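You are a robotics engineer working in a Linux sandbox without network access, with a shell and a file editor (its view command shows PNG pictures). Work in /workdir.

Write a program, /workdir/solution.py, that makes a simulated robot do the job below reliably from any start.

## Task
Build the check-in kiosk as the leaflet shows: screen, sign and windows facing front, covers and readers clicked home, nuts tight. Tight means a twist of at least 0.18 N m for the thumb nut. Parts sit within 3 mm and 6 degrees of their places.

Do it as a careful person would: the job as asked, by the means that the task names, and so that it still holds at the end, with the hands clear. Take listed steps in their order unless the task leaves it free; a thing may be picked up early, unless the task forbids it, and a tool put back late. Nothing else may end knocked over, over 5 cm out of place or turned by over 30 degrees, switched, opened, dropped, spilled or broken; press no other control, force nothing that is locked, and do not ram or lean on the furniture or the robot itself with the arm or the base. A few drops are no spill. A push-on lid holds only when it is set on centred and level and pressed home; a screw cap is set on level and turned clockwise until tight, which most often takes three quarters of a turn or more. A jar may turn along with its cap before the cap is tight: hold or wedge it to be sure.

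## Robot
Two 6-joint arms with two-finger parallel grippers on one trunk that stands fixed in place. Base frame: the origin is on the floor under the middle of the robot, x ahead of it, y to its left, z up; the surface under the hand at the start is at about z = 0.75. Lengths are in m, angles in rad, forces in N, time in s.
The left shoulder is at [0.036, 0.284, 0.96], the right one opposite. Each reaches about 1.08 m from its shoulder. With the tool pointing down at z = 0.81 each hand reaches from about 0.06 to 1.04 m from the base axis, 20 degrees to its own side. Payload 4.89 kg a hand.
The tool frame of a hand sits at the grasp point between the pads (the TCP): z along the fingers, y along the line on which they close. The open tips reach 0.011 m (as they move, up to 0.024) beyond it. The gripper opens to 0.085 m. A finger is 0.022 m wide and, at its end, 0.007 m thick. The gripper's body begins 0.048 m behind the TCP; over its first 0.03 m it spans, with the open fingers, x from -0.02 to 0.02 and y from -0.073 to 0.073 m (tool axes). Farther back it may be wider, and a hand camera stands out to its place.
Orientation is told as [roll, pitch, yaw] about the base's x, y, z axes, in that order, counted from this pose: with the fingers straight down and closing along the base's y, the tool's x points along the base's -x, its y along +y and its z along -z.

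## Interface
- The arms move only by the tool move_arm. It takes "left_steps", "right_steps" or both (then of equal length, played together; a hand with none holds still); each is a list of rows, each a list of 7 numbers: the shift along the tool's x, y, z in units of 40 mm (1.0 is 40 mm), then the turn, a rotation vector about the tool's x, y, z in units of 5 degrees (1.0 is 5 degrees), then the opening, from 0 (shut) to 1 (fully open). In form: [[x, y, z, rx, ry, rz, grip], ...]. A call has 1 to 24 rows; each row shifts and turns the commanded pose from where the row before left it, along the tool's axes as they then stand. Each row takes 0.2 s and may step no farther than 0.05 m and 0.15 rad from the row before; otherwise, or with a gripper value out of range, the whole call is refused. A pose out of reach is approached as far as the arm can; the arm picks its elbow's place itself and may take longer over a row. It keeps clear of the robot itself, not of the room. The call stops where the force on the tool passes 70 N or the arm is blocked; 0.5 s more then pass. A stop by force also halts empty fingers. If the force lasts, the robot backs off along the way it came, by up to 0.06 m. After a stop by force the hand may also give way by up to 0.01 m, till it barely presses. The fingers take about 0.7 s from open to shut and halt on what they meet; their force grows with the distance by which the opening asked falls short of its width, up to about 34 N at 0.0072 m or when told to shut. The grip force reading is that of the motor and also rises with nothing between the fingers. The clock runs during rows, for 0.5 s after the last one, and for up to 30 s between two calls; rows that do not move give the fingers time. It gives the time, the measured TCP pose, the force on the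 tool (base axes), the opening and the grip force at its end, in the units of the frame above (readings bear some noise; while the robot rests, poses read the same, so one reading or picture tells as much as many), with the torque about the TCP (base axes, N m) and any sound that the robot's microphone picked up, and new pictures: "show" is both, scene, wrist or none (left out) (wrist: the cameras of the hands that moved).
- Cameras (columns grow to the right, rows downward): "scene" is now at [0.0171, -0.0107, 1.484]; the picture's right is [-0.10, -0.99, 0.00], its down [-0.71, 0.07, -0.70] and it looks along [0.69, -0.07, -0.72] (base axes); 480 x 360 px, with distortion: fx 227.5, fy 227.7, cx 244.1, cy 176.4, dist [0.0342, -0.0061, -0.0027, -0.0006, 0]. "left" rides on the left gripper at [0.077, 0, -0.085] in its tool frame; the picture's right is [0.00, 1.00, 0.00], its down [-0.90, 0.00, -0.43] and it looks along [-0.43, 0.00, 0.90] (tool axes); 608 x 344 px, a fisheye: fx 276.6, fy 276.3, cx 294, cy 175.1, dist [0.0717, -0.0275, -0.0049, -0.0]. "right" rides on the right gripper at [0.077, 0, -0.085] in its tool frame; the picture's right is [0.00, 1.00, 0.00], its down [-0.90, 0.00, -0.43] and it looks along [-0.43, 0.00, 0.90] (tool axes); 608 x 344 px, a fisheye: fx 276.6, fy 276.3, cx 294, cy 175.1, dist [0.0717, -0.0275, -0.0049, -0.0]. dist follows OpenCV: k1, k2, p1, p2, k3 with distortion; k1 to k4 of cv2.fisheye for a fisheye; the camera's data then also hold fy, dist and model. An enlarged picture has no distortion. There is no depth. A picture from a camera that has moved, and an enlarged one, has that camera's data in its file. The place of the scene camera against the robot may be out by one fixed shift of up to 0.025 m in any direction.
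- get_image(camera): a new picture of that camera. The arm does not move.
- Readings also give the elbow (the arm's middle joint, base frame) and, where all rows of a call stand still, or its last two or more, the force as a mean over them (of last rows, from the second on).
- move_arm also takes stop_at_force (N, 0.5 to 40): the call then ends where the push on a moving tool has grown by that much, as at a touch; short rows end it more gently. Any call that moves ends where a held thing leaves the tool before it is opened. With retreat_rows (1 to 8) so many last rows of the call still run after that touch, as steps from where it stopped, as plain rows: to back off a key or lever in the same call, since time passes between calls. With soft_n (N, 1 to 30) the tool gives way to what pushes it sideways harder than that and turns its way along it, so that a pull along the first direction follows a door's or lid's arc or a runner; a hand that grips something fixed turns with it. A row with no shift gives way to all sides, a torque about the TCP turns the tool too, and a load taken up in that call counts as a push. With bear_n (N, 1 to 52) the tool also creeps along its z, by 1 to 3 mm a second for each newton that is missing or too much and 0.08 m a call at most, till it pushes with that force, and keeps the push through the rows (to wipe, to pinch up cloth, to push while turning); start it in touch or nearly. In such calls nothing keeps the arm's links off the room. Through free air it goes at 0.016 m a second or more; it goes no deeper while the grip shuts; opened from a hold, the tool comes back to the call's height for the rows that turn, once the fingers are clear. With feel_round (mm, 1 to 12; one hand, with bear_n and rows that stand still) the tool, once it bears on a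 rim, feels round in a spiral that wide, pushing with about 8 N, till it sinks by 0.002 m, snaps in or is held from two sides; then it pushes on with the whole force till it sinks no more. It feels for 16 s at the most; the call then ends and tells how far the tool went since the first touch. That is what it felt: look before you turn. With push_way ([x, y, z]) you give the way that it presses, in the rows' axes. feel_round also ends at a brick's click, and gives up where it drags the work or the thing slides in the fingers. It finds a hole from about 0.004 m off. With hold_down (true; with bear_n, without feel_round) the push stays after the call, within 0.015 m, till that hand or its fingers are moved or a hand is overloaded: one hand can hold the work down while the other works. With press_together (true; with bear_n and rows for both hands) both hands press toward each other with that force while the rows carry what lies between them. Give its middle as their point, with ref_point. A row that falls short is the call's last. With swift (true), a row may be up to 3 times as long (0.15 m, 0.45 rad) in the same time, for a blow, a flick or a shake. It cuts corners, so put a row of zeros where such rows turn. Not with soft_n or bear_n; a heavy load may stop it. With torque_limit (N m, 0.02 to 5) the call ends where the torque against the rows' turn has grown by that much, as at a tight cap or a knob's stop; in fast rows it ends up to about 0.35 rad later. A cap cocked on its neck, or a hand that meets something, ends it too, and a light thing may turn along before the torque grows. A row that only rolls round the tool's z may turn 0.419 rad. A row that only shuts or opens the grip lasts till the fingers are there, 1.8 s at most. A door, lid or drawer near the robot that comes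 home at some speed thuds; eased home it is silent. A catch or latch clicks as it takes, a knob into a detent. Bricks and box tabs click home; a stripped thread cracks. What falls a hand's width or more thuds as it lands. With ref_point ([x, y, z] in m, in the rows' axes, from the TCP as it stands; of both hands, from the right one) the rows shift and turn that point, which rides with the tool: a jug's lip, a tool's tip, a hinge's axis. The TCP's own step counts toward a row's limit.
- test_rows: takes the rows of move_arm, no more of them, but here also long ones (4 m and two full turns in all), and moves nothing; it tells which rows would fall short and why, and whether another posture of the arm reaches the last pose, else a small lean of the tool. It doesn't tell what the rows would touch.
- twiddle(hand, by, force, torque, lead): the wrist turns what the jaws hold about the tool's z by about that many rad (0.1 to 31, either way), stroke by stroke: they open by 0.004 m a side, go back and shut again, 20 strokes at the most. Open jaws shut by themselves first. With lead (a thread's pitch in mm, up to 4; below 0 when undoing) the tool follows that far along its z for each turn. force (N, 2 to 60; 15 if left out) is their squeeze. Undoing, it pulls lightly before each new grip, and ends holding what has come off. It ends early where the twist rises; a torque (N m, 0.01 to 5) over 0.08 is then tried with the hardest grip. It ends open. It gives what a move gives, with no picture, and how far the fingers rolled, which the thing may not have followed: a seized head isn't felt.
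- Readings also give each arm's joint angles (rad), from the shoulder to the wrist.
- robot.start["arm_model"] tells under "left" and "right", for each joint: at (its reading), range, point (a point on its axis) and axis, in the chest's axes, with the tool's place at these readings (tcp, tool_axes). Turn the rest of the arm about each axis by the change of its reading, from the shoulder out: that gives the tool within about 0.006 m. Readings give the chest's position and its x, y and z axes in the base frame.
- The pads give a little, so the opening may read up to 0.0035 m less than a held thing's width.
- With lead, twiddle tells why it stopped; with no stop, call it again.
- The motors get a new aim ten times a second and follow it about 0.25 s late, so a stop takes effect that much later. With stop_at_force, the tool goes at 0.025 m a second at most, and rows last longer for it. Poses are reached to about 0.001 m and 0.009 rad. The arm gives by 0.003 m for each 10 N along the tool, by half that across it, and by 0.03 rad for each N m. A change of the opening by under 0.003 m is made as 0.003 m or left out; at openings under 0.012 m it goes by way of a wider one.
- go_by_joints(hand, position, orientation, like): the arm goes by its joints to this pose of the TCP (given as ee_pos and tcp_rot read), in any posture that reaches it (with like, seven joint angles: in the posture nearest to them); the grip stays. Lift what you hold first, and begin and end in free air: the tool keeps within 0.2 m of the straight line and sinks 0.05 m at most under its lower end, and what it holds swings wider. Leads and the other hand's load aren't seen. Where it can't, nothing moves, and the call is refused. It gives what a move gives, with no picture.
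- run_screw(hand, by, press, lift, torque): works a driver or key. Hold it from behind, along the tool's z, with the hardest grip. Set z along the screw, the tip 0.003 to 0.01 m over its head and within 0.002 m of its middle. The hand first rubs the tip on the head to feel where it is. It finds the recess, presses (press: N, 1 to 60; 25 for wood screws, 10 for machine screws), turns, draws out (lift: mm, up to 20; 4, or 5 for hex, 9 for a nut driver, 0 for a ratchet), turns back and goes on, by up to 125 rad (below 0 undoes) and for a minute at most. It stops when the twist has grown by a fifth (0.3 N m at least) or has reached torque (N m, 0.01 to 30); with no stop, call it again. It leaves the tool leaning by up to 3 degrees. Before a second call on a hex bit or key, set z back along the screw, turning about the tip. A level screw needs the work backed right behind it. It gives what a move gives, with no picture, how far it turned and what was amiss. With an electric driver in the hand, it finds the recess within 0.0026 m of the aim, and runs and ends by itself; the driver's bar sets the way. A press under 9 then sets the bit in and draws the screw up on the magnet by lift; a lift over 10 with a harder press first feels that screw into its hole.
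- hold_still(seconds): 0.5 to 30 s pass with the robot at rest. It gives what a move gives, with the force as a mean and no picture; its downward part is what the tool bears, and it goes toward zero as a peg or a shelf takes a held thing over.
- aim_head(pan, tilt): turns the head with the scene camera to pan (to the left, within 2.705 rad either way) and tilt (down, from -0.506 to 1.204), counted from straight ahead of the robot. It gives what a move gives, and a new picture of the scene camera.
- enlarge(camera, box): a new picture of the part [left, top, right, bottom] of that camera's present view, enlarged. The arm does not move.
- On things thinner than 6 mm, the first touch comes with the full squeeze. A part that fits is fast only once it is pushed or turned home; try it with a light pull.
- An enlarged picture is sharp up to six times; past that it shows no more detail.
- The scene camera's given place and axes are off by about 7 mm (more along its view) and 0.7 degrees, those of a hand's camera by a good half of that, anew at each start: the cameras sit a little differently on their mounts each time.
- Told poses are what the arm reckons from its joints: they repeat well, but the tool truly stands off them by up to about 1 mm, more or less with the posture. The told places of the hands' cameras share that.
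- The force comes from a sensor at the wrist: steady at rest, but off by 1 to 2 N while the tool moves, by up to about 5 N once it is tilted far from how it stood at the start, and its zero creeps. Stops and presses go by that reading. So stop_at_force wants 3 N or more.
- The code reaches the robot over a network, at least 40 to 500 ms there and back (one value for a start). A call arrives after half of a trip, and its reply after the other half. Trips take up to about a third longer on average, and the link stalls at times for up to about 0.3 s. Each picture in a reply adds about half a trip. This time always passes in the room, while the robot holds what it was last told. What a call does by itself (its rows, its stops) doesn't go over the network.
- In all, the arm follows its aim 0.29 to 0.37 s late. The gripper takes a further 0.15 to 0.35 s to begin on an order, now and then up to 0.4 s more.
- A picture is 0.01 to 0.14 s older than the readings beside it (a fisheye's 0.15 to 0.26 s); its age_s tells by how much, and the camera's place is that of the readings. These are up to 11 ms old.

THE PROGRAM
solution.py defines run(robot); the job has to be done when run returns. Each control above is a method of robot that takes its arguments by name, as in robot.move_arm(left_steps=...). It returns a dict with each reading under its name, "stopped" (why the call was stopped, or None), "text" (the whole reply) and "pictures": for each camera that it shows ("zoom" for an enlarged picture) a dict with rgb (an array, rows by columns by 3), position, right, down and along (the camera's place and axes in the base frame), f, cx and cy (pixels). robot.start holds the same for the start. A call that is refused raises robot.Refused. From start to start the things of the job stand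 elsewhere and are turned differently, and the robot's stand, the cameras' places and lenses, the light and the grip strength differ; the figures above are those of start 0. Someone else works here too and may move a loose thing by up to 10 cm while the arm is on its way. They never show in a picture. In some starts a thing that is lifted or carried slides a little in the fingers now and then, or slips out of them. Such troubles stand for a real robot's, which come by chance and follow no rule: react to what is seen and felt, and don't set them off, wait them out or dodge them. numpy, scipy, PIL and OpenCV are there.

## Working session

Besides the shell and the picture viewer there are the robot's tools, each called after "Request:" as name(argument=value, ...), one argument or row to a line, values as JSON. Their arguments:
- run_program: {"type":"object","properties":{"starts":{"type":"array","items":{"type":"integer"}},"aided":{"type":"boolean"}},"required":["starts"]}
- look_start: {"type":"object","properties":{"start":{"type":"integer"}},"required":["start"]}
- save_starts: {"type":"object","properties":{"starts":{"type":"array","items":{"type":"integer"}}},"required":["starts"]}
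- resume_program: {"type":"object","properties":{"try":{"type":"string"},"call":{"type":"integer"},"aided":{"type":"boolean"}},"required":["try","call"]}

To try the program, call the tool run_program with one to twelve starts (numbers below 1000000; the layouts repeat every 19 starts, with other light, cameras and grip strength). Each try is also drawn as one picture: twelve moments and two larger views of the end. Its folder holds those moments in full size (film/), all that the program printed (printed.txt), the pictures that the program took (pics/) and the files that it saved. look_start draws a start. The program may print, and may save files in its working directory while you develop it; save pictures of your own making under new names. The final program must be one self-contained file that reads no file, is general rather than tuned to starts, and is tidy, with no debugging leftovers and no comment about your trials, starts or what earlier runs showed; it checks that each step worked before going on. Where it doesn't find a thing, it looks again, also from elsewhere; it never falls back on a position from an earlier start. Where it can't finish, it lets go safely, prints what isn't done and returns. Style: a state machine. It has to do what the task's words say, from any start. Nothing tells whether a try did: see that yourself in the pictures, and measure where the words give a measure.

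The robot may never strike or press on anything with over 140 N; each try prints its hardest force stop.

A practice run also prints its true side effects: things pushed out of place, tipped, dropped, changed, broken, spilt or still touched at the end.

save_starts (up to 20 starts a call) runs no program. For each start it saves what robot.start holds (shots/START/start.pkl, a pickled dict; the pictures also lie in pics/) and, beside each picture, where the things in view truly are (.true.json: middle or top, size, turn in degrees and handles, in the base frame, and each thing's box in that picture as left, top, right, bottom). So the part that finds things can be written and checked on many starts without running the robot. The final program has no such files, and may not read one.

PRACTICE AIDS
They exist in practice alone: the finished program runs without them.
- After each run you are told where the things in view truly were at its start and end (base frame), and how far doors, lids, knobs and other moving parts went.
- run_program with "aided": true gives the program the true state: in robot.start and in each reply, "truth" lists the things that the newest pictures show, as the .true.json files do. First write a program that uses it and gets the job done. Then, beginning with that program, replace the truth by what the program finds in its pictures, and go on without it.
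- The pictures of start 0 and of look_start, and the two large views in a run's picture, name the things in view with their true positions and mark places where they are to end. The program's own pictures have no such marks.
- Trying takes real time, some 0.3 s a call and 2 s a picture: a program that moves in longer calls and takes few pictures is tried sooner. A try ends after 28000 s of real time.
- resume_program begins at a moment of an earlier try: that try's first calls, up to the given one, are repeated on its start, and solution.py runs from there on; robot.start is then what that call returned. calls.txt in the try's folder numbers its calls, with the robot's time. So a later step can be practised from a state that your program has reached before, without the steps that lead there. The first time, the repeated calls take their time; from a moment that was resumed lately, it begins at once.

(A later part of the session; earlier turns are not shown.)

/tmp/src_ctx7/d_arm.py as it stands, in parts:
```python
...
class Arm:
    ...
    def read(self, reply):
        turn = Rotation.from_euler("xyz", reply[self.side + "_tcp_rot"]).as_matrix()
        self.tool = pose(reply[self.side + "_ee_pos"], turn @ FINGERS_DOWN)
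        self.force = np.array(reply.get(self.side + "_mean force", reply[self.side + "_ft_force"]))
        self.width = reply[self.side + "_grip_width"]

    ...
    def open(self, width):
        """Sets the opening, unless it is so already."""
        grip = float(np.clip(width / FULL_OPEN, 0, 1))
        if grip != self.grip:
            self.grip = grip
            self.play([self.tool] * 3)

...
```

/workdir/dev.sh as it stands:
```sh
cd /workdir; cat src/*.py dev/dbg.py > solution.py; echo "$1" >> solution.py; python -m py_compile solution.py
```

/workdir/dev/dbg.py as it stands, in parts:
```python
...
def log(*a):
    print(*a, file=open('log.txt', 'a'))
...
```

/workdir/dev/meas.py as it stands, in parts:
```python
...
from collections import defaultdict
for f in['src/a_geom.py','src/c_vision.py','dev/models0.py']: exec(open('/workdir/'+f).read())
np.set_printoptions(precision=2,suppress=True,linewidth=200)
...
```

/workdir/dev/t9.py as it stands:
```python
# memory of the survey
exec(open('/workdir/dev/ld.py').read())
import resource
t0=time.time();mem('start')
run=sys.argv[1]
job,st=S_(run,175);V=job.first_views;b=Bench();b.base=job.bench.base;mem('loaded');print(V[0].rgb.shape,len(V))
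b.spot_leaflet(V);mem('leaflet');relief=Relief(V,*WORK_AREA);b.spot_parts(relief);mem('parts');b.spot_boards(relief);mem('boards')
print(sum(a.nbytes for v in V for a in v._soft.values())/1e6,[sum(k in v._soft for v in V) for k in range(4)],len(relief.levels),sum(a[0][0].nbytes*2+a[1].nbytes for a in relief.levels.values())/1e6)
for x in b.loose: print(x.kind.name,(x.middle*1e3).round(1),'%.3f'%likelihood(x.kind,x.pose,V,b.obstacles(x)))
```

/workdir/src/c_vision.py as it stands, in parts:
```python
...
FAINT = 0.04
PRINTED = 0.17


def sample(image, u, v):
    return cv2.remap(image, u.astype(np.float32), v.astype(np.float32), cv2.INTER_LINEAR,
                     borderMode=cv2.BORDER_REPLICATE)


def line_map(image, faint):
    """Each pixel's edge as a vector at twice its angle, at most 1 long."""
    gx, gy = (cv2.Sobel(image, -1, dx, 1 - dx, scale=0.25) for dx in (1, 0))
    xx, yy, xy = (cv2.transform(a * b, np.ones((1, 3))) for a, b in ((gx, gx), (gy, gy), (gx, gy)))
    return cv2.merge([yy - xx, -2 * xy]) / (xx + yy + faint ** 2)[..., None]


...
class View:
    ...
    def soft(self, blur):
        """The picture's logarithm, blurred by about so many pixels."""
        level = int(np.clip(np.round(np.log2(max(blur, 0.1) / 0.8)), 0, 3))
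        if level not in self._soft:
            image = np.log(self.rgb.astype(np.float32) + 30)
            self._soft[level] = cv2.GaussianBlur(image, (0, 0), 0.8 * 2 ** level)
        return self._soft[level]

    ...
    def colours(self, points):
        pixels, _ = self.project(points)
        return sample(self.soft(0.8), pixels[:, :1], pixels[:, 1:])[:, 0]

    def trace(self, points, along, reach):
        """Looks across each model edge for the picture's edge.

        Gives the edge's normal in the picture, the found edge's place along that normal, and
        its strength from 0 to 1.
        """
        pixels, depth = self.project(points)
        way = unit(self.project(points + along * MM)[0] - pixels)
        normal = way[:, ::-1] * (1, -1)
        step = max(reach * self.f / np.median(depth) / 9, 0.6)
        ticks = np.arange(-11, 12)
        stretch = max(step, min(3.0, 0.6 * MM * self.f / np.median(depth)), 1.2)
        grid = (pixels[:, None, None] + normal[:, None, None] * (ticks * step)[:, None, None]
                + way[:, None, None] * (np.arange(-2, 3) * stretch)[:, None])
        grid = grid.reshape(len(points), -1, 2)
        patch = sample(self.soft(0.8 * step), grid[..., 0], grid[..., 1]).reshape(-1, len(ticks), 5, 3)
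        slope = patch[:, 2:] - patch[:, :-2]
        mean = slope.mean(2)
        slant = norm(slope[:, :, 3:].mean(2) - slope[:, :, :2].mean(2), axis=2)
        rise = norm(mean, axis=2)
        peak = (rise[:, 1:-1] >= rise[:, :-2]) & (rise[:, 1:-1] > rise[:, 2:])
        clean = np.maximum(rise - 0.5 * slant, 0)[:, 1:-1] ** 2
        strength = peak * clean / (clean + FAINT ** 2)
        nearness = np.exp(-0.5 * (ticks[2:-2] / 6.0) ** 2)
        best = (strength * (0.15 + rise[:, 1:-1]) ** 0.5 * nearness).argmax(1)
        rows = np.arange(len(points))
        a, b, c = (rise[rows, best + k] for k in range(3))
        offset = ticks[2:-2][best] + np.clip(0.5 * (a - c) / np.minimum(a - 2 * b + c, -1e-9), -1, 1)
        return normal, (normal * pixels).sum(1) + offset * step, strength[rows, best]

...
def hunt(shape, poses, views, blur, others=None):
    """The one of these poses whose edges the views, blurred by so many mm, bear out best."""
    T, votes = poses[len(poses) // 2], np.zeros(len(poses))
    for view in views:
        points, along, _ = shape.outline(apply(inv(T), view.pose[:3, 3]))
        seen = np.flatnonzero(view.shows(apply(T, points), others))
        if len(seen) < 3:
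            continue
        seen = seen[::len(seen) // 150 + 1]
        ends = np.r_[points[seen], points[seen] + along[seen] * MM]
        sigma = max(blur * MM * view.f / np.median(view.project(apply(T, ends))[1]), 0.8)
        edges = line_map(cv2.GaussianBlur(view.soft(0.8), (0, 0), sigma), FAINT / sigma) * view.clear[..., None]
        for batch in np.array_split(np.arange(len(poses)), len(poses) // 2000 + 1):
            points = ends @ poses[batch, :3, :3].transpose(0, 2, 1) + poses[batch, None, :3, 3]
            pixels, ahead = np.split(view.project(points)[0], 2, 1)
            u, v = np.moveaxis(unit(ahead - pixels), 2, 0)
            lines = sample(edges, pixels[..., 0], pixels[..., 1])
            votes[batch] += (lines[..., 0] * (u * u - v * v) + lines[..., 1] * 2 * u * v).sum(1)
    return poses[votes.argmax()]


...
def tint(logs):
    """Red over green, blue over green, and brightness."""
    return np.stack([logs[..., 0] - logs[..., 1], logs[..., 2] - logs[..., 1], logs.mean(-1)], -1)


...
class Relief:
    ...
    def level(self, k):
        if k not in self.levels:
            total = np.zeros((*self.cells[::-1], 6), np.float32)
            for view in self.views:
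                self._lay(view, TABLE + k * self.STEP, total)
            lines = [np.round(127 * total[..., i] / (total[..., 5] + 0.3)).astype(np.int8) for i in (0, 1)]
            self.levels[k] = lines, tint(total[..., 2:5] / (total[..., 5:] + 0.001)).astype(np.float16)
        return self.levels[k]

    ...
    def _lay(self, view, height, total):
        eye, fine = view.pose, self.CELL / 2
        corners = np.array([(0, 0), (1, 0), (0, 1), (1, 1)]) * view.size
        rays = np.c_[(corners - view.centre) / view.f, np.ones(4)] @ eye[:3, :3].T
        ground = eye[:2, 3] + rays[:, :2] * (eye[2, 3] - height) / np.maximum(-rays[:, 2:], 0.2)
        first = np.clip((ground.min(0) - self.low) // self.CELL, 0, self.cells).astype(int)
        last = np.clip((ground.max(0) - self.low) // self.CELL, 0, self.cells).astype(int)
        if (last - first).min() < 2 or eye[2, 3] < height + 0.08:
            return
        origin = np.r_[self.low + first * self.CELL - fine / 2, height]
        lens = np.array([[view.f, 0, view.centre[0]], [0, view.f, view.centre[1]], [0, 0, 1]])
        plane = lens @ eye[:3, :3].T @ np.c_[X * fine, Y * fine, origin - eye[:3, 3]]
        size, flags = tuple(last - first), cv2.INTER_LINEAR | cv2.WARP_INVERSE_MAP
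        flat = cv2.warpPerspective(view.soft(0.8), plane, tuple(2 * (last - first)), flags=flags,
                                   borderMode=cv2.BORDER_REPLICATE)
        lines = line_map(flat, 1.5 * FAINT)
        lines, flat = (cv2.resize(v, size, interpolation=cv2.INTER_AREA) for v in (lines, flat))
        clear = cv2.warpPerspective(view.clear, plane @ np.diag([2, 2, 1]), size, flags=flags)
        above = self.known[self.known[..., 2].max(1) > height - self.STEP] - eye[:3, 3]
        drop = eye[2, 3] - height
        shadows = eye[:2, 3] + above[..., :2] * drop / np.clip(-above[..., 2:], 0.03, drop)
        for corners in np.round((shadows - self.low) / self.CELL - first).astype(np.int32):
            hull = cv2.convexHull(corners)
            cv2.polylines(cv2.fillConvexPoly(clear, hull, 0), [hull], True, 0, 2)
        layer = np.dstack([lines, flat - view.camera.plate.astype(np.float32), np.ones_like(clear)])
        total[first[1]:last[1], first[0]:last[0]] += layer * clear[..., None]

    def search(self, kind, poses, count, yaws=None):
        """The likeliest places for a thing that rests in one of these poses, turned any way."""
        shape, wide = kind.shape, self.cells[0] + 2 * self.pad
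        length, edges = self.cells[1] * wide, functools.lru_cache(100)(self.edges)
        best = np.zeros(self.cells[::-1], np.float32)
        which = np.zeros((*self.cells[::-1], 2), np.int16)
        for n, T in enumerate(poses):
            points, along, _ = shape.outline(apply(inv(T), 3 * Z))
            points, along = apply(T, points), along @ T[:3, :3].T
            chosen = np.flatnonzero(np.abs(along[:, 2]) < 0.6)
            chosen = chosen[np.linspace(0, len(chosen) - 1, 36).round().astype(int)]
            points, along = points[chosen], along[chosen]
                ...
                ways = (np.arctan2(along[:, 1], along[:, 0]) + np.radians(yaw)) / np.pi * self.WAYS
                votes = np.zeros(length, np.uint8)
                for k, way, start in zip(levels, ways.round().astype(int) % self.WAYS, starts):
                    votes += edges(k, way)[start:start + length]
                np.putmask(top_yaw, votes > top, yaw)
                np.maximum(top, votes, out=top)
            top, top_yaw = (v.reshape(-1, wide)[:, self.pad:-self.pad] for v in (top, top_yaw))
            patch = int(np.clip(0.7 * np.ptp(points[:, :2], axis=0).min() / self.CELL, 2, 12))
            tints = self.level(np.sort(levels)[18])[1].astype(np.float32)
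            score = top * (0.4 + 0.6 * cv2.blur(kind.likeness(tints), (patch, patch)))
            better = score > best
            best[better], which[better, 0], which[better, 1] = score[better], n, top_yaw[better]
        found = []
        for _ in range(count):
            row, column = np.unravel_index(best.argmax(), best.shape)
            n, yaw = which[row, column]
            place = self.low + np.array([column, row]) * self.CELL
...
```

```bash
cd /workdir; cat src/b_models.py
```

```text
# ---------------------------------------------------------------- the things of the job

BOX_TURNS = sorted(np.round(Rotation.create_group("O").as_matrix()), key=lambda R: -np.trace(R) - 9 * R[2, 2])
HALF_TURN = [rot(Z * k * np.pi) for k in range(2)]
QUARTER_TURNS = [rot(Z * k * np.pi / 2) for k in range(4)]
ROUND = [rot(Z * k * np.pi / 6) for k in range(12)]


def either_way_up(turns):
    return turns + [turn @ rot(X * np.pi) for turn in turns]


class Kind:
    """One sort of thing (lengths in mm).

    colour: its top's tint against the base plate, and how far that may be off.
    same: the turns that change nothing about it.
    face: the print, window or hole (middle, normal, width, height) that tells which way it faces.
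    grips: where the pads may close on it, as (height, axis, width).
    makeshift, aside: other grips, and offsets along its length, that do for carrying but not for fitting.
    """

    def __init__(self, name, shape, colour, same=(np.eye(3),), face=None, grips=(), makeshift=(), aside=()):
        self.name, self.shape, self.face = name, shape.done(), face
        self.grips = [(0, *grip, False) for grip in grips] + [(0, *grip, True) for grip in makeshift]
        self.grips += [(way * x, *grip, True) for way in (1, -1) for x in aside for grip in grips]
        self.colour = np.array(colour, np.float32)
        self.round = len(same) >= len(ROUND)
        self.same = np.array([pose(shape.mid - R @ shape.mid, R) for R in same])
        self.body = shape.solids[[shape.solids.half.prod(1).argmax()]]
        core = shape.solids[(2 * shape.solids.half[:, 0] > 0.7 * shape.size[0])].corners()
        mid, size = (core.min(0) + core.max(0)) / 2, np.ptp(core, axis=0)
        self.alike = []
        for R in BOX_TURNS:
            known = any(np.allclose(A[:3, :3] @ S, R) for A in self.alike for S in same)
            if np.allclose(np.abs(R) @ size, size, atol=2.5 * MM) and not known:
                self.alike.append(pose(mid - R @ mid, R))

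    def likeness(self, tints):
        return np.exp(-(((tints - self.colour[0]) / self.colour[1]) ** 2).sum(-1) / 8)

    def holds(self, points):
        """Which of these points of its own frame lie inside of it."""
        radius = self.shape.size[0] / 2 if self.round else np.inf
        return (self.shape.solids.depth(points).max(1) > 0) & (norm(points[:, :2], axis=1) < radius)

    def buried(self, T, others):
        """The share of its body that at this pose would lie well inside of other things."""
        points = self.body.mid + self.body.half * np.mgrid[-0.8:0.8:5j, -0.8:0.8:5j, -0.8:0.8:5j].reshape(3, -1).T
        return (others.depth(apply(T, points)).max(1) > 1.5 * MM).mean()

    def resting(self, R, height=TABLE):
        """Its pose at this orientation, with its middle over the origin and its foot at that height."""
        middle = R @ self.shape.mid
        foot = (self.shape.solids.corners() @ R[2]).min()
        return pose((-middle[0], -middle[1], height - foot), R)

    def rests(self):
        """The orientations in which it stands or lies on a level top, upright first."""
        found = []
        for R in BOX_TURNS:
            on_end = abs(R[2, 0]) > 0.5 and self.shape.size[0] > 0.1 - MM
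            known = any(np.allclose(R[2] @ S[:3, :3], A[2]) for A in found for S in self.same)
            if not on_end and not known:
                found.append(R)
        return found

    def steady(self, R):
        """Whether it stays put when it is set down this way."""
        corners = apply(self.resting(R, 0), self.shape.solids.corners())
        foot = corners[corners[:, 2] < 0.5 * MM]
        rolls = self in (ROLL, STYLUS) and abs(R[2, 2]) < 0.5
        return not rolls and np.ptp(foot[:, :2], axis=0).min() > 0.15 * corners[:, 2].max()

    def stances(self, any_side):
        """The poses to look for at first: on the table, on a board, or propped on a board's edge."""
        small = self.shape.size.max() < 0.07
        leans = [rot(rot(Z * k * np.pi / 3) @ X * lean) for k in range(6 * small) for lean in (0.25, 0.5)]
        poses = []
        for R in self.rests()[:None if any_side else 1]:
            poses += [self.resting(R, TABLE + height) for height in (0, BOARD / 2, BOARD, 0.014)]
            poses += [self.resting(lean @ R) for lean in leans]
        return poses

    def falls(self):
        """The poses to look for after a fall, a list for each side: on top of things or leaning on them."""
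        groups = {}
        for R in self.rests():
            size = np.abs(R) @ self.shape.size
            poses = [self.resting(R, TABLE + height) for height in np.arange(0, 0.055, 0.0045)]
            for axis, length in ((Y, max(size[0], size[2])), (X, max(size[1], size[2]))):
                step = min(0.012 / length, 0.27)
                for lean in np.arange(step, min(0.09 / length, 0.8), step):
                    poses += [self.resting(rot(axis * lean * way) @ R, TABLE + height)
                              for way in (1, -1) for height in (0.002, 0.012)]
            groups.setdefault(np.abs(R[2]).argmax() if len(self.shape.solids) == 1 else tuple(R[2]), poses)
        return list(groups.values())


def base_shape():
    shape = Shape(5).block(260, 200, (0, 14), bevel=1.5).block(199.6, 37.8, (14, 26), (0, 68.2), 0.8)
    for x, wide in ((-70, 51.1), (0, 63.1), (70, 51.1)):
        shape.square(wide, 29.1, (x, 68.2, 25))
    for x in (-92, 92):
        shape.block(32.2, 30.3, (14, 42), (x, 0), 0.8).square(24.3, 22.3, (x, 0, 41))
    shape.block(43.7, 43.7, (14, 18.7), (-94, -66)).rod(10, (18.7, 45), (-94, -66), 0.8)
    shape.block(28.4, 21.4, (14, 25), (-22, -66), 1).square(12.4, 5.3, (-22, -66, 24))
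    shape.block(23.4, 23.4, (14, 25), (42, -66), 1).square(9.3, 9.3, (42, -66, 24))
    return shape.block(30.8, 30.8, (14, 24), (100, -66), 0.8).square(22.8, 22.8, (100, -66, 23))


def post_shape():
    shape = Shape(3).block(24, 22, (0, 28)).block(10.2, 10.8, (28, 150), bevel=0.1)
    for y in (-8.1, 8.1):
        shape.block(23.6, 5.4, (28, 150), (0, y), 0.2)
    return shape.rod(6, (150, 172), bevel=0.8)


def rail_shape():
    shape = Shape(3).block(216, 24, (0, 12), bevel=0.1).circle(7.9, (-92, 0, 12)).circle(7.9, (92, 0, 12))
    return shape.block(108, 14.4, (12, 21), bevel=1).square(100.5, 6.4, (0, 0, 20))


def ring_shape(across, hole, high):
    return Shape(2).rod(across, (0, high)).circle(hole, (0, 0, high)).circle(hole, (0, 0, 0), -Z)


def nut_shape():
    return Shape(2).rod(14, (0, 4)).circle(6.5, (0, 0, 0), -Z).rod(27.5, (4, 15)).circle(6.5, (0, 0, 15))


def reader_shape(peg, body, window):
    shape = Shape(2).block(*peg[:2], (0, peg[2]), bevel=0.1)
    shape.block(*body[:2], (peg[2], peg[2] + body[2]), bevel=2)
    return shape.square(*window[:2], (0, -body[1] / 2, window[2]), -Y)


def printer_cover_shape():
    return Shape(2).block(51, 51, (0, 40)).square(34, 6, (0, -25.5, 17.8), -Y).square(45, 45, (0, 0, 1), -Z)


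def board_shape(*racks):
    shape = Shape(8).block(238, 298, (0, 9), bevel=1)
    for at, wide, deep, high in racks:
        shape.block(wide, deep, (9, 9 + high), at, 1.5)
    return shape


def leaflet_shape():
    shape = Shape(10).block(420, 4, (0, 302))
    for z in (51, 139):
        shape.square(402, 88, (0, -2, z), -Y)
    return shape


GREY = ((0.03, -0.03, 0.3), (0.07, 0.1, 9.0))
WHITE = ((0.03, -0.05, 0.42), (0.06, 0.08, 0.3))
BLACK = ((0.03, -0.02, -0.42), (0.07, 0.08, 0.3))
WOOD = ((0.17, -0.27, 0.03), (0.1, 0.15, 0.4))
TEAL = ((-0.52, -0.03, -0.1), (0.2, 0.1, 0.4))
GREEN = ((-0.53, -0.44, -0.22), (0.2, 0.15, 0.4))
RED = ((0.7, -0.07, -0.18), (0.25, 0.12, 0.4))
ORANGE = ((0.55, -0.48, 0.03), (0.18, 0.2, 0.4))
BLUE = ((-0.23, 0.46, -0.15), (0.15, 0.2, 0.4))

BASE = Kind("base", base_shape(), ((0, 0, 0), (0.2, 0.25, 1)))
LEAFLET = Kind("leaflet", leaflet_shape(), GREY)
PACK = Kind("power pack", Shape(2).block(62, 28, (0, 30)), GREEN, either_way_up(HALF_TURN),
            grips=((15, Y, 28), (15, Z, 30)), makeshift=((15, X, 62),))
BLOCK = Kind("ballast block", Shape(2).block(50, 28, (0, 30)), GREY, either_way_up(HALF_TURN),
             grips=((15, Y, 28), (15, Z, 30)), makeshift=((15, X, 50),))
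COVER = Kind("ballast cover", Shape(3).block(207, 45, (0, 36)).square(201, 39, (0, 0, 1), -Z), WHITE, HALF_TURN,
             grips=((18, Y, 45), (18, Z, 36)), aside=(65,))
POST = Kind("post", post_shape(), GREY, HALF_TURN, grips=((124, Y, 21.6), (75, Y, 21.6), (75, X, 23.6)),
            makeshift=((12, Y, 22), (12, X, 24), (45, Y, 21.6), (45, X, 23.6), (124, X, 23.6)))
SILL = Kind("sill", Shape(3).block(146, 20, (0, 16), bevel=1).block(172, 9, (0, 16), bevel=1), BLACK,
            either_way_up(HALF_TURN), grips=((8, Y, 20), (8, Z, 16)), aside=(50,))
TABLET = Kind("tablet", Shape(3).block(172, 9, (0, 105), bevel=1), BLACK,
              face=((0, -4.5, 38.5), -Y, 82, 25), grips=((82, Y, 9), (23, Y, 9)), aside=(55,))
RAIL = Kind("rail", rail_shape(), WHITE, HALF_TURN, grips=((6, Y, 24), (10.5, Z, 21), (6, Z, 12)), aside=(40, 72))
SIGN = Kind("sign", Shape(3).block(100, 6, (0, 46)), TEAL,
            face=((0, -3, 35.5), -Y, 74, 11), grips=((31, Y, 6), (23, Z, 46)), aside=(32,))
NUT = Kind("thumb nut", nut_shape(), BLACK, ROUND,
           grips=((9.5, Y, 27.4), (7.5, Z, 15)), makeshift=((8, Y, 27.4), (11, Y, 27.4)))
HOLDER = Kind("stylus holder", Shape(2).block(22, 22, (0, 40)).square(11, 11, (0, 0, 38)), WHITE,
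              QUARTER_TURNS, face=((0, 0, 38.5), Z, 11, 11), grips=((24, Y, 22),), makeshift=((20, Z, 40),))
ROLL = Kind("label roll", ring_shape(37.6, 12, 28), WHITE, either_way_up(ROUND),
            grips=((14, Y, 37.4), (14, Z, 28)))
STYLUS = Kind("stylus", Shape(2).rod(9, (0, 95), bevel=1, taper=9.5), RED, ROUND,
              grips=((72, Y, 9), (54, Y, 9), (28, Y, 9)))
ORANGE_READER = Kind("orange reader", reader_shape((8.6, 8.6, 10.5), (30, 28, 42), (20, 18, 32.6)), ORANGE,
                     face=((0, -14, 32.6), -Y, 20, 18), grips=((31.5, X, 30), (31.5, Y, 28)))
BLUE_READER = Kind("blue reader", reader_shape((12, 5, 10.5), (44, 24, 36), (34, 17, 31.2)), BLUE,
                   face=((0, -12, 31.2), -Y, 34, 17), grips=((28, X, 44), (28, Y, 24)))
PRINTER_COVER = Kind("printer cover", printer_cover_shape(), TEAL,
                     face=((0, -25.5, 17.8), -Y, 34, 6), grips=((22, X, 51), (22, Y, 51)),
                     makeshift=((20, Z, 40),))

# Each parts board, a part that comes in one of its racks, and where that rack is.
BOARDS = (
    (Kind("frame board", board_shape(((0, 60), 114, 18, 12), ((0, 125), 188, 22, 16),
                                     ((-96, 60), 38, 36, 20), ((96, 60), 38, 36, 20)), WOOD), SIGN, (0, 60, 0)),
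    (Kind("small parts board", board_shape(((-82, 35), 31, 23, 13), ((-74, 113), 22, 22, 30),
                                           ((76, 112), 27, 27, 13)), WOOD), BLUE_READER, (-82, 35, 0)),
)
LOOSE_KINDS = (POST, TABLET, SIGN, COVER, RAIL, SILL, PRINTER_COVER, BLUE_READER, STYLUS, PACK,
               ORANGE_READER, ROLL, NUT, HOLDER, BLOCK)


class Place:
    """Where a part belongs on the base (mm), how deep it goes in, and how hard it is pushed home (N).

    A part that spans both posts goes in end by end: ends says how far out those are, and how
    far each may keep back from its post as it goes in.
    """

    def __init__(self, kind, at, depth, push, clicks=False, ends=None):
        self.kind, self.pose, self.depth = kind, pose(np.multiply(at, MM)), depth * MM
        self.push, self.clicks, self.ends = push, clicks, ends


LEAFLET_STEPS = (
    Place(PACK, (0, 68.2, 14), 12, 8),
    Place(BLOCK, (-70, 68.2, 14), 12, 8),
    Place(BLOCK, (70, 68.2, 14), 12, 8),
    Place(COVER, (0, 68.2, 14), 30, 34, clicks=True),
    Place(POST, (-92, 0, 14), 28, 20),
    Place(POST, (92, 0, 14), 28, 20),
    Place(SILL, (0, 0, 42), 122, 8, ends=(86, 1.4)),
    Place(TABLET, (0, 0, 58), 106, 8, ends=(86, 1.4)),
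    Place(RAIL, (0, 0, 164), 22, 10, ends=(92, 0)),
    Place(NUT, (-92, 0, 176), 10, 4),
    Place(NUT, (92, 0, 176), 10, 4),
    Place(SIGN, (0, 0, 176), 9, 10),
    Place(HOLDER, (100, -66, 14), 10, 10),
    Place(ROLL, (-94, -66, 18.7), 26, 5),
    Place(ORANGE_READER, (42, -66, 14.5), 10.5, 34, clicks=True),
    Place(BLUE_READER, (-22, -66, 14.5), 10.5, 34, clicks=True),
    Place(PRINTER_COVER, (-94, -66, 14), 33, 34, clicks=True),
    Place(STYLUS, (100, -66, 17), 37, 4),
)
```

```bash
cd /workdir; python - <<'E'
import re
p='src/c_vision.py'; s=open(p).read()
s=s.replace('''PRINTED = 0.17
''','''PRINTED = 0.17
LOG_STEP, TINT_STEP = np.float32(1e-4), np.float32(0.02)
''')
s=s.replace('''        """The picture's logarithm, blurred by about so many pixels."""''','''        """The picture's logarithm in whole steps, blurred by about so many pixels."""''')
s=s.replace('''            image = np.log(self.rgb.astype(np.float32) + 30)
            self._soft[level] = cv2.GaussianBlur(image, (0, 0), 0.8 * 2 ** level)
''','''            image = np.log(self.rgb.astype(np.float32) + 30) / LOG_STEP
            self._soft[level] = cv2.GaussianBlur(image, (0, 0), 0.8 * 2 ** level).astype(np.uint16)
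''')
s=s.replace('''        return sample(self.soft(0.8), pixels[:, :1], pixels[:, 1:])[:, 0]''','''        return LOG_STEP * sample(self.soft(0.8), pixels[:, :1], pixels[:, 1:])[:, 0]''')
s=s.replace('''        patch = sample(self.soft(0.8 * step), grid''','''        patch = LOG_STEP * sample(self.soft(0.8 * step), grid''')
s=s.replace('''        edges = line_map(cv2.GaussianBlur(view.soft(0.8), (0, 0), sigma), FAINT / sigma) * view.clear[..., None]
''','''        blurred = cv2.GaussianBlur(LOG_STEP * view.soft(0.8), (0, 0), sigma)
        edges = line_map(blurred, FAINT / sigma) * view.clear[..., None]
''')
s=s.replace('''            self.levels[k] = lines, tint(total[..., 2:5] / (total[..., 5:] + 0.001)).astype(np.float16)
''','''            tints = tint(total[..., 2:5] / (total[..., 5:] + 0.001))
            self.levels[k] = lines, np.round(tints / TINT_STEP).astype(np.int8)
''')
s=s.replace('''        flat = cv2.warpPerspective(view.soft(0.8), plane, tuple(2 * (last - first)), flags=flags,
                                   borderMode=cv2.BORDER_REPLICATE)
''','''        flat = LOG_STEP * cv2.warpPerspective(view.soft(0.8), plane, tuple(2 * (last - first)), flags=flags,
                                              borderMode=cv2.BORDER_REPLICATE)
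''')
s=s.replace('''            tints = self.level(np.sort(levels)[18])[1].astype(np.float32)''','''            tints = TINT_STEP * self.level(np.sort(levels)[18])[1]''')
s=s.replace('lru_cache(100)(self.edges)','lru_cache(50)(self.edges)')
open(p,'w').write(s)
E
grep -n "soft(" src/*.py dev/lib.py dev/dbg.py | cut -c1-150
OMP_NUM_THREADS=1 python dev/t9.py 032_start19 > v/t9.txt &
python - <<'E'
import glob,os,shutil
for r in glob.glob('/workdir/runs/0*'):
    n=int(os.path.basename(r)[:3])
    if 5<n<37 or n==49:
        shutil.rmtree(r+'/pics',ignore_errors=True)
        for f in glob.glob(r+'/st/*.pkl')+glob.glob(r+'/vw/*.pkl'):
            if int(os.path.basename(f)[:-4])>215: os.remove(f)
E
wait; cat v/t9.txt; df -h /workdir | tail -1
```

```text
src/c_vision.py:50:    def soft(self, blur):
src/c_vision.py:78:        return LOG_STEP * sample(self.soft(0.8), pixels[:, :1], pixels[:, 1:])[:, 0]
src/c_vision.py:95:        patch = LOG_STEP * sample(self.soft(0.8 * step), grid[..., 0], grid[..., 1]).reshape(-1, len(ticks), 5, 3)
src/c_vision.py:171:        blurred = cv2.GaussianBlur(LOG_STEP * view.soft(0.8), (0, 0), sigma)
src/c_vision.py:320:        flat = LOG_STEP * cv2.warpPerspective(view.soft(0.8), plane, tuple(2 * (last - first)), flags=flags,
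start 83 84 0s
loaded 138 138 0s
(608, 608, 3) 32
leaflet 226 226 4s
parts 360 354 207s
boards 360 354 209s
86.501376 [32, 7, 0, 0] 39 59.9625
post [765.8 117.4 845. ] 0.712
post [765.4 308.5 845. ] 0.626
tablet [830.8 213.2 810.8] 0.800
sign [765.  212.8 782.5] 0.760
ballast cover [598.7 179.2 778.1] 0.738
rail [704.1 212.4 769.6] 0.661
sill [613.2 381.8 758.6] 0.780
printer cover [ 718.3 -400.2  779.9] 0.843
blue reader [ 715.7 -317.9  785.8] 0.757
stylus [ 793.9 -323.   806.8] 0.855
power pack [ 561.3 -276.   773.4] 0.798
orange reader [ 906.8 -470.5  764.6] 0.701
label roll [ 724.3 -567.5  765.2] 0.835
thumb nut [ 570.8 -364.1  767.6] 0.878
thumb nut [ 555.6 -423.5  767.4] 0.877
stylus holder [ 873.9 -293.9  761.9] 0.729
ballast block [ 714.1 -477.4  774.1] 0.671
ballast block [ 645.1 -624.9  765.1] 0.619
/dev/vda        252G   22G   60G  27% /
```

```bash
cd /workdir; ./dev.sh "CHANCE={'':0.1,'tablet':0};SEED=11"; pgrep -af "dev/t"
```

```text
(no output)
```

Request:
run_program(
  starts=[58,60,62,64,66,68],
  aided=true,
)

```text
start 58: the program ran to its end; ended at 1910 s after 715 calls; force stops 0; side effects: none; picture: runs/050_start58/film.png
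truly, at the start (base frame, m): kiosk base middle [0.702, 0.069, 0.772], turned -95.0 degrees; ballast block middle [0.523, -0.026, 0.765], turned 16.0 degrees; ballast block middle [0.632, -0.41, 0.769], turned 46.0 degrees; power pack middle [0.478, -0.299, 0.765], turned 73.0 degrees; frame post middle [0.715, 0.458, 0.845], turned -90.0 degrees; frame post middle [0.715, 0.266, 0.845], turned -90.0 degrees; tablet sill middle [0.6, 0.362, 0.767], turned -90.0 degrees; check-in tablet middle [0.78, 0.362, 0.811], turned -90.0 degrees; frame rail middle [0.653, 0.362, 0.769], turned -90.0 degrees; header sign middle [0.715, 0.362, 0.782], turned -90.0 degrees; label roll middle [0.51, -0.101, 0.764], turned -46.0 degrees; stylus holder middle [0.72, -0.113, 0.77], turned -18.0 degrees; stylus middle [0.767, -0.187, 0.806], turned -90.0 degrees; ballast cover middle [0.535, 0.362, 0.777], turned -90.0 degrees; thumb nut middle [0.543, -0.222, 0.766], turned -90.0 degrees; thumb nut middle [0.543, -0.302, 0.766], turned -90.0 degrees
truly, at the end (base frame, m): kiosk base middle [0.702, 0.069, 0.772], turned -95.0 degrees; ballast block middle [0.775, 0.134, 0.779], turned 86.0 degrees; ballast block middle [0.764, -0.006, 0.779], turned 86.0 degrees; power pack middle [0.77, 0.063, 0.779], turned 85.0 degrees; frame post middle [0.695, -0.022, 0.85], turned 85.0 degrees; frame post middle [0.71, 0.161, 0.85], turned -95.0 degrees; tablet sill middle [0.702, 0.07, 0.8], turned 85.0 degrees; check-in tablet middle [0.702, 0.07, 0.86], turned -94.0 degrees; frame rail middle [0.703, 0.069, 0.924], turned 85.0 degrees; header sign middle [0.703, 0.069, 0.949], turned -95.0 degrees; label roll middle [0.645, 0.168, 0.783], turned -61.0 degrees; stylus holder middle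 [0.628, -0.025, 0.784], turned -95.0 degrees; stylus middle [0.628, -0.025, 0.815], turned -105.0 degrees; ballast cover middle [0.77, 0.064, 0.782], turned 85.0 degrees; thumb nut middle [0.71, 0.161, 0.933], turned -76.0 degrees; thumb nut middle [0.695, -0.022, 0.933], turned -89.0 degrees
[]
['300 OFF sill [1.1 0.9 1.1] tilt 0/5'] []
END t=1909 real=1725 cpu=376

start 60: the program ran to its end; ended at 2219 s after 858 calls; force stops 0; side effects: none; picture: runs/050_start60/film.png
truly, at the start (base frame, m): kiosk base middle [0.742, -0.027, 0.772], turned -100.0 degrees; ballast block middle [0.632, -0.503, 0.765], turned -80.0 degrees; ballast block middle [0.739, -0.384, 0.774], turned -21.0 degrees; power pack middle [0.53, -0.223, 0.765], turned 84.0 degrees; frame post middle [0.765, 0.408, 0.845], turned -90.0 degrees; frame post middle [0.765, 0.216, 0.845], turned -90.0 degrees; tablet sill middle [0.524, 0.209, 0.758], turned 92.0 degrees; check-in tablet middle [0.83, 0.312, 0.811], turned -90.0 degrees; frame rail middle [0.703, 0.312, 0.769], turned -90.0 degrees; header sign middle [0.765, 0.312, 0.782], turned -90.0 degrees; label roll middle [0.576, -0.084, 0.764], turned 43.0 degrees; stylus holder middle [0.894, -0.375, 0.77], turned 157.0 degrees; stylus middle [0.817, -0.237, 0.806], turned -90.0 degrees; ballast cover middle [0.585, 0.312, 0.777], turned -90.0 degrees; thumb nut middle [0.61, -0.274, 0.766], turned -171.0 degrees; thumb nut middle [0.593, -0.352, 0.766], turned -90.0 degrees
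truly, at the end (base frame, m): kiosk base middle [0.742, -0.027, 0.772], turned -100.0 degrees; ballast block middle [0.797, -0.107, 0.779], turned 80.0 degrees; ballast block middle [0.822, 0.03, 0.779], turned 79.0 degrees; power pack middle [0.809, -0.039, 0.779], turned 80.0 degrees; frame post middle [0.727, -0.117, 0.85], turned 80.0 degrees; frame post middle [0.758, 0.064, 0.85], turned -100.0 degrees; tablet sill middle [0.743, -0.026, 0.8], turned -100.0 degrees; check-in tablet middle [0.743, -0.027, 0.86], turned -100.0 degrees; frame rail middle [0.742, -0.028, 0.924], turned 80.0 degrees; header sign middle [0.742, -0.027, 0.949], turned -100.0 degrees; label roll middle [0.694, 0.077, 0.783], turned 13.0 degrees; stylus holder middle [0.661, -0.114, 0.784], turned 170.0 degrees; stylus middle [0.661, -0.113, 0.815], turned -109.0 degrees; ballast cover middle [0.809, -0.038, 0.782], turned 80.0 degrees; thumb nut middle [0.758, 0.064, 0.933], turned 152.0 degrees; thumb nut middle [0.727, -0.117, 0.933], turned -77.0 degrees
['282 sill LO PL AP LO PL AP GR LI CA AL TH PR RE CH ', '573 orange reader LO PL AP GR LI CA LA LO PL AP GR LI CA LA LO PL AP GR LI CA AL EN PR BA AL EN PR BA AL EN PR BA CA LA LO SE LO PL AP GR LI CA LA LO PL AP GR LI CA AL EN PR RE CH ']
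[] ['290 MOVED tablet sill [0.529, 0.269, 0.758] from [0.524, 0.209, 0.758]']
END t=2219 real=2255 cpu=628

start 62: the program ran to its end; ended at 2345 s after 956 calls; force stops 0; side effects: none; picture: runs/050_start62/film.png
truly, at the start (base frame, m): kiosk base middle [0.676, -0.044, 0.772], turned -91.0 degrees; ballast block middle [0.524, -0.084, 0.765], turned -35.0 degrees; ballast block middle [0.487, -0.228, 0.769], turned -85.0 degrees; power pack middle [0.591, -0.516, 0.769], turned -110.0 degrees; frame post middle [0.715, 0.358, 0.845], turned -90.0 degrees; frame post middle [0.715, 0.166, 0.845], turned -90.0 degrees; tablet sill middle [0.585, 0.231, 0.767], turned 92.0 degrees; check-in tablet middle [0.78, 0.262, 0.811], turned -90.0 degrees; frame rail middle [0.649, 0.234, 0.769], turned 82.0 degrees; header sign middle [0.715, 0.262, 0.782], turned -90.0 degrees; label roll middle [0.649, -0.525, 0.764], turned -105.0 degrees; stylus holder middle [0.732, -0.218, 0.77], turned 40.0 degrees; stylus middle [0.767, -0.287, 0.806], turned -90.0 degrees; ballast cover middle [0.535, 0.262, 0.777], turned -90.0 degrees; thumb nut middle [0.543, -0.322, 0.766], turned -90.0 degrees; thumb nut middle [0.533, -0.384, 0.766], turned -60.0 degrees
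truly, at the end (base frame, m): kiosk base middle [0.676, -0.044, 0.772], turned -91.0 degrees; ballast block middle [0.746, 0.024, 0.779], turned 88.0 degrees; ballast block middle [0.743, -0.116, 0.779], turned -91.0 degrees; power pack middle [0.745, -0.046, 0.779], turned -91.0 degrees; frame post middle [0.674, -0.136, 0.85], turned 88.0 degrees; frame post middle [0.679, 0.047, 0.85], turned -92.0 degrees; tablet sill middle [0.676, -0.045, 0.8], turned 88.0 degrees; check-in tablet middle [0.676, -0.044, 0.86], turned -91.0 degrees; frame rail middle [0.677, -0.044, 0.924], turned -91.0 degrees; header sign middle [0.677, -0.044, 0.949], turned -91.0 degrees; label roll middle [0.613, 0.051, 0.783], turned -62.0 degrees; stylus holder middle [0.608, -0.143, 0.784], turned -92.0 degrees; stylus middle [0.767, -0.287, 0.806], turned -90.0 degrees; ballast cover middle [0.744, -0.046, 0.782], turned -91.0 degrees; thumb nut middle [0.679, 0.047, 0.933], turned -85.0 degrees; thumb nut middle [0.674, -0.136, 0.933], turned -67.0 degrees
Not done: printer cover, stylus
['102 power pack LO PL AP GR LI CA CA LO PL AP GR LI CA AL EN PR RE CH ', '558 label roll LO PL AP GR LI CA CA SE LO PL AP GR LI CA AL EN PR RE CH ', '613 orange reader LO PL AP GR LI CA LA LO PL AP LO SE LO PL AP GR LI CA LA LO PL AP GR LI CA AL EN PR RE CH ']
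['191 OFF ballast block [-0.4  0.2  0.3] tilt 179/0', 'drop ballas', 'drop printe'] ['574 MOVED label roll [0.641, -0.446, 0.773] from [0.649, -0.525, 0.764]']
END t=2345 real=2838 cpu=1210

start 64: the program ran to its end; ended at 2989 s after 1041 calls; force stops 0; side effects: none; picture: runs/050_start64/film.png
truly, at the start (base frame, m): kiosk base middle [0.612, -0.09, 0.772], turned -154.0 degrees; ballast block middle [0.431, -0.361, 0.77], turned 29.0 degrees; ballast block middle [0.615, -0.268, 0.765], turned 180.0 degrees; power pack middle [0.42, -0.522, 0.764], turned 81.0 degrees; frame post middle [0.67, 0.297, 0.845], turned -91.0 degrees; frame post middle [0.667, 0.106, 0.845], turned -91.0 degrees; tablet sill middle [0.554, 0.203, 0.767], turned -91.0 degrees; check-in tablet middle [0.734, 0.2, 0.811], turned -91.0 degrees; frame rail middle [0.607, 0.202, 0.769], turned -91.0 degrees; header sign middle [0.669, 0.201, 0.782], turned -91.0 degrees; label roll middle [0.561, -0.59, 0.764], turned 88.0 degrees; stylus holder middle [0.714, -0.449, 0.779], turned -130.0 degrees; stylus middle [0.717, -0.337, 0.806], turned -90.0 degrees; ballast cover middle [0.489, 0.204, 0.777], turned -91.0 degrees; thumb nut middle [0.5, -0.385, 0.766], turned -136.0 degrees; thumb nut middle [0.513, -0.453, 0.766], turned -172.0 degrees
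truly, at the end (base frame, m): kiosk base middle [0.612, -0.09, 0.772], turned -154.0 degrees; ballast block middle [0.579, -0.182, 0.779], turned 26.0 degrees; ballast block middle [0.705, -0.12, 0.779], turned -154.0 degrees; frame post middle [0.53, -0.13, 0.85], turned -154.0 degrees; frame post middle [0.694, -0.049, 0.85], turned 26.0 degrees; tablet sill middle [0.612, -0.09, 0.8], turned 26.0 degrees; check-in tablet middle [0.612, -0.09, 0.86], turned -154.0 degrees; frame rail middle [0.611, -0.09, 0.924], turned 26.0 degrees; header sign middle [0.612, -0.09, 0.949], turned -154.0 degrees; label roll middle [0.667, 0.01, 0.783], turned 51.0 degrees; stylus holder middle [0.493, -0.075, 0.784], turned 27.0 degrees; stylus middle [0.717, -0.337, 0.806], turned -90.0 degrees; ballast cover middle [0.642, -0.151, 0.782], turned 26.0 degrees; thumb nut middle [0.694, -0.049, 0.933], turned -128.0 degrees; thumb nut middle [0.53, -0.13, 0.933], turned -152.0 degrees; printer cover middle [0.639, -0.412, 0.779], turned -90.0 degrees
Not done: blue reader, printer cover, stylus
['336 tablet LO PL AP GR LI CA AL TH PR BA AL TH PR RE CH ', '402 rail LO PL AP GR LI CA LO PL AP GR LI CA CA LO PL AP GR LI CA AL TH PR RE CH ', '562 stylus holder LO PL AP GR LI CA LO SE LO PL AP GR LI CA AL EN PR RE CH ', '630 label roll LO PL AP GR LI CA CA SE LO PL AP GR LI CA AL EN PR RE CH ']
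['137 OFF power pack [ 0.   0.3 -0.1] tilt 0/180', '354 OFF tablet [-0.6  0.2  3.6] tilt 0/0', '357 OFF tablet [0.  1.4 2.2] tilt 0/0', '360 OFF tablet [-0.3  0.4  3.8] tilt 0/1', '381 OFF tablet [-0.7  1.2  3.2] tilt 0/1', 'drop rail', '448 OFF rail [0.2 0.  2.7] tilt 0/0', 'drop stylus', 'drop blue r'] ['647 MOVED label roll [0.577, -0.479, 0.773] from [0.561, -0.59, 0.764]']
END t=2989 real=3039 cpu=1240

start 66: the program ran to its end; ended at 2393 s after 803 calls; force stops 0; side effects: none; picture: runs/050_start66/film.png
truly, at the start (base frame, m): kiosk base middle [0.707, -0.161, 0.772], turned -102.0 degrees; ballast block middle [0.522, -0.152, 0.765], turned 51.0 degrees; ballast block middle [0.651, -0.664, 0.765], turned 15.0 degrees; power pack middle [0.476, -0.457, 0.765], turned 98.0 degrees; frame post middle [0.715, 0.258, 0.845], turned -90.0 degrees; frame post middle [0.715, 0.066, 0.845], turned -90.0 degrees; tablet sill middle [0.6, 0.162, 0.767], turned -90.0 degrees; check-in tablet middle [0.78, 0.162, 0.811], turned -90.0 degrees; frame rail middle [0.653, 0.162, 0.769], turned -90.0 degrees; header sign middle [0.715, 0.162, 0.782], turned -90.0 degrees; label roll middle [0.485, -0.376, 0.764], turned -107.0 degrees; stylus holder middle [0.786, -0.421, 0.779], turned -57.0 degrees; stylus middle [0.767, -0.387, 0.806], turned -90.0 degrees; ballast cover middle [0.535, 0.162, 0.777], turned -90.0 degrees; thumb nut middle [0.543, -0.422, 0.766], turned -90.0 degrees; thumb nut middle [0.543, -0.502, 0.766], turned -90.0 degrees
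truly, at the end (base frame, m): kiosk base middle [0.707, -0.162, 0.772], turned -102.0 degrees; ballast block middle [0.788, -0.108, 0.779], turned 76.0 degrees; ballast block middle [0.759, -0.244, 0.779], turned 78.0 degrees; power pack middle [0.774, -0.177, 0.779], turned -102.0 degrees; frame post middle [0.687, -0.251, 0.85], turned -103.0 degrees; frame post middle [0.727, -0.072, 0.85], turned -102.0 degrees; tablet sill middle [0.707, -0.162, 0.8], turned 78.0 degrees; check-in tablet middle [0.707, -0.161, 0.86], turned -103.0 degrees; frame rail middle [0.707, -0.161, 0.924], turned -102.0 degrees; header sign middle [0.707, -0.161, 0.949], turned -102.0 degrees; label roll middle [0.664, -0.056, 0.783], turned -98.0 degrees; stylus holder middle [0.621, -0.245, 0.784], turned 168.0 degrees; stylus middle [0.622, -0.245, 0.815], turned -88.0 degrees; ballast cover middle [0.773, -0.176, 0.782], turned -102.0 degrees; thumb nut middle [0.727, -0.072, 0.933], turned -70.0 degrees; thumb nut middle [0.687, -0.251, 0.933], turned -103.0 degrees
['100 power pack LO PL AP GR LI CA AL EN BA AL EN PR RE CH ', '377 rail LO PL LO PL AP LO SE LO PL LO PL AP GR LI CA AL TH PR RE CH ', '619 orange reader LO PL AP GR LI CA LA LO SE LO PL AP GR LI CA AL EN PR RE CH ']
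['548 OFF sign [-1.1  2.1  0.9] tilt 0/1', 'drop stylus'] ['390 MOVED frame rail [0.589, 0.163, 0.769] from [0.653, 0.162, 0.769]']
END t=2392 real=2270 cpu=635

start 68: the program ran to its end; ended at 2118 s after 771 calls; force stops 0; side effects: none; picture: runs/050_start68/film.png
truly, at the start (base frame, m): kiosk base middle [0.678, -0.115, 0.772], turned 5.0 degrees; ballast block middle [0.512, -0.314, 0.774], turned 60.0 degrees; ballast block middle [0.578, -0.553, 0.765], turned 15.0 degrees; power pack middle [0.491, -0.526, 0.771], turned 2.0 degrees; frame post middle [0.715, 0.308, 0.845], turned -90.0 degrees; frame post middle [0.715, 0.116, 0.845], turned -90.0 degrees; tablet sill middle [0.6, 0.212, 0.767], turned -90.0 degrees; check-in tablet middle [0.78, 0.212, 0.811], turned -90.0 degrees; frame rail middle [0.653, 0.212, 0.769], turned -90.0 degrees; header sign middle [0.715, 0.212, 0.782], turned -90.0 degrees; label roll middle [0.61, -0.486, 0.773], turned -163.0 degrees; stylus holder middle [0.843, -0.479, 0.761], turned -18.0 degrees; stylus middle [0.767, -0.337, 0.806], turned -90.0 degrees; ballast cover middle [0.535, 0.212, 0.777], turned -90.0 degrees; thumb nut middle [0.543, -0.372, 0.766], turned -90.0 degrees; thumb nut middle [0.543, -0.452, 0.766], turned -90.0 degrees
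truly, at the end (base frame, m): kiosk base middle [0.676, -0.116, 0.772], turned 5.0 degrees; ballast block middle [0.601, -0.054, 0.779], turned 5.0 degrees; ballast block middle [0.74, -0.042, 0.779], turned 5.0 degrees; power pack middle [0.671, -0.048, 0.779], turned 5.0 degrees; frame post middle [0.768, -0.108, 0.85], turned -175.0 degrees; frame post middle [0.585, -0.123, 0.85], turned 4.0 degrees; tablet sill middle [0.677, -0.115, 0.8], turned 5.0 degrees; check-in tablet middle [0.676, -0.116, 0.86], turned 5.0 degrees; frame rail middle [0.676, -0.116, 0.924], turned 4.0 degrees; header sign middle [0.676, -0.116, 0.949], turned 5.0 degrees; label roll middle [0.589, -0.189, 0.783], turned -27.0 degrees; stylus holder middle [0.782, -0.173, 0.784], turned 95.0 degrees; stylus middle [0.782, -0.174, 0.815], turned 10.0 degrees; ballast cover middle [0.671, -0.048, 0.782], turned 5.0 degrees; thumb nut middle [0.585, -0.123, 0.933], turned -93.0 degrees; thumb nut middle [0.767, -0.108, 0.933], turned -76.0 degrees
['663 blue reader LO PL AP GR LI CA AL EN BA AL EN PR RE CH ']
['drop sill', 'drop thumb '] []
END t=2118 real=1864 cpu=393
```

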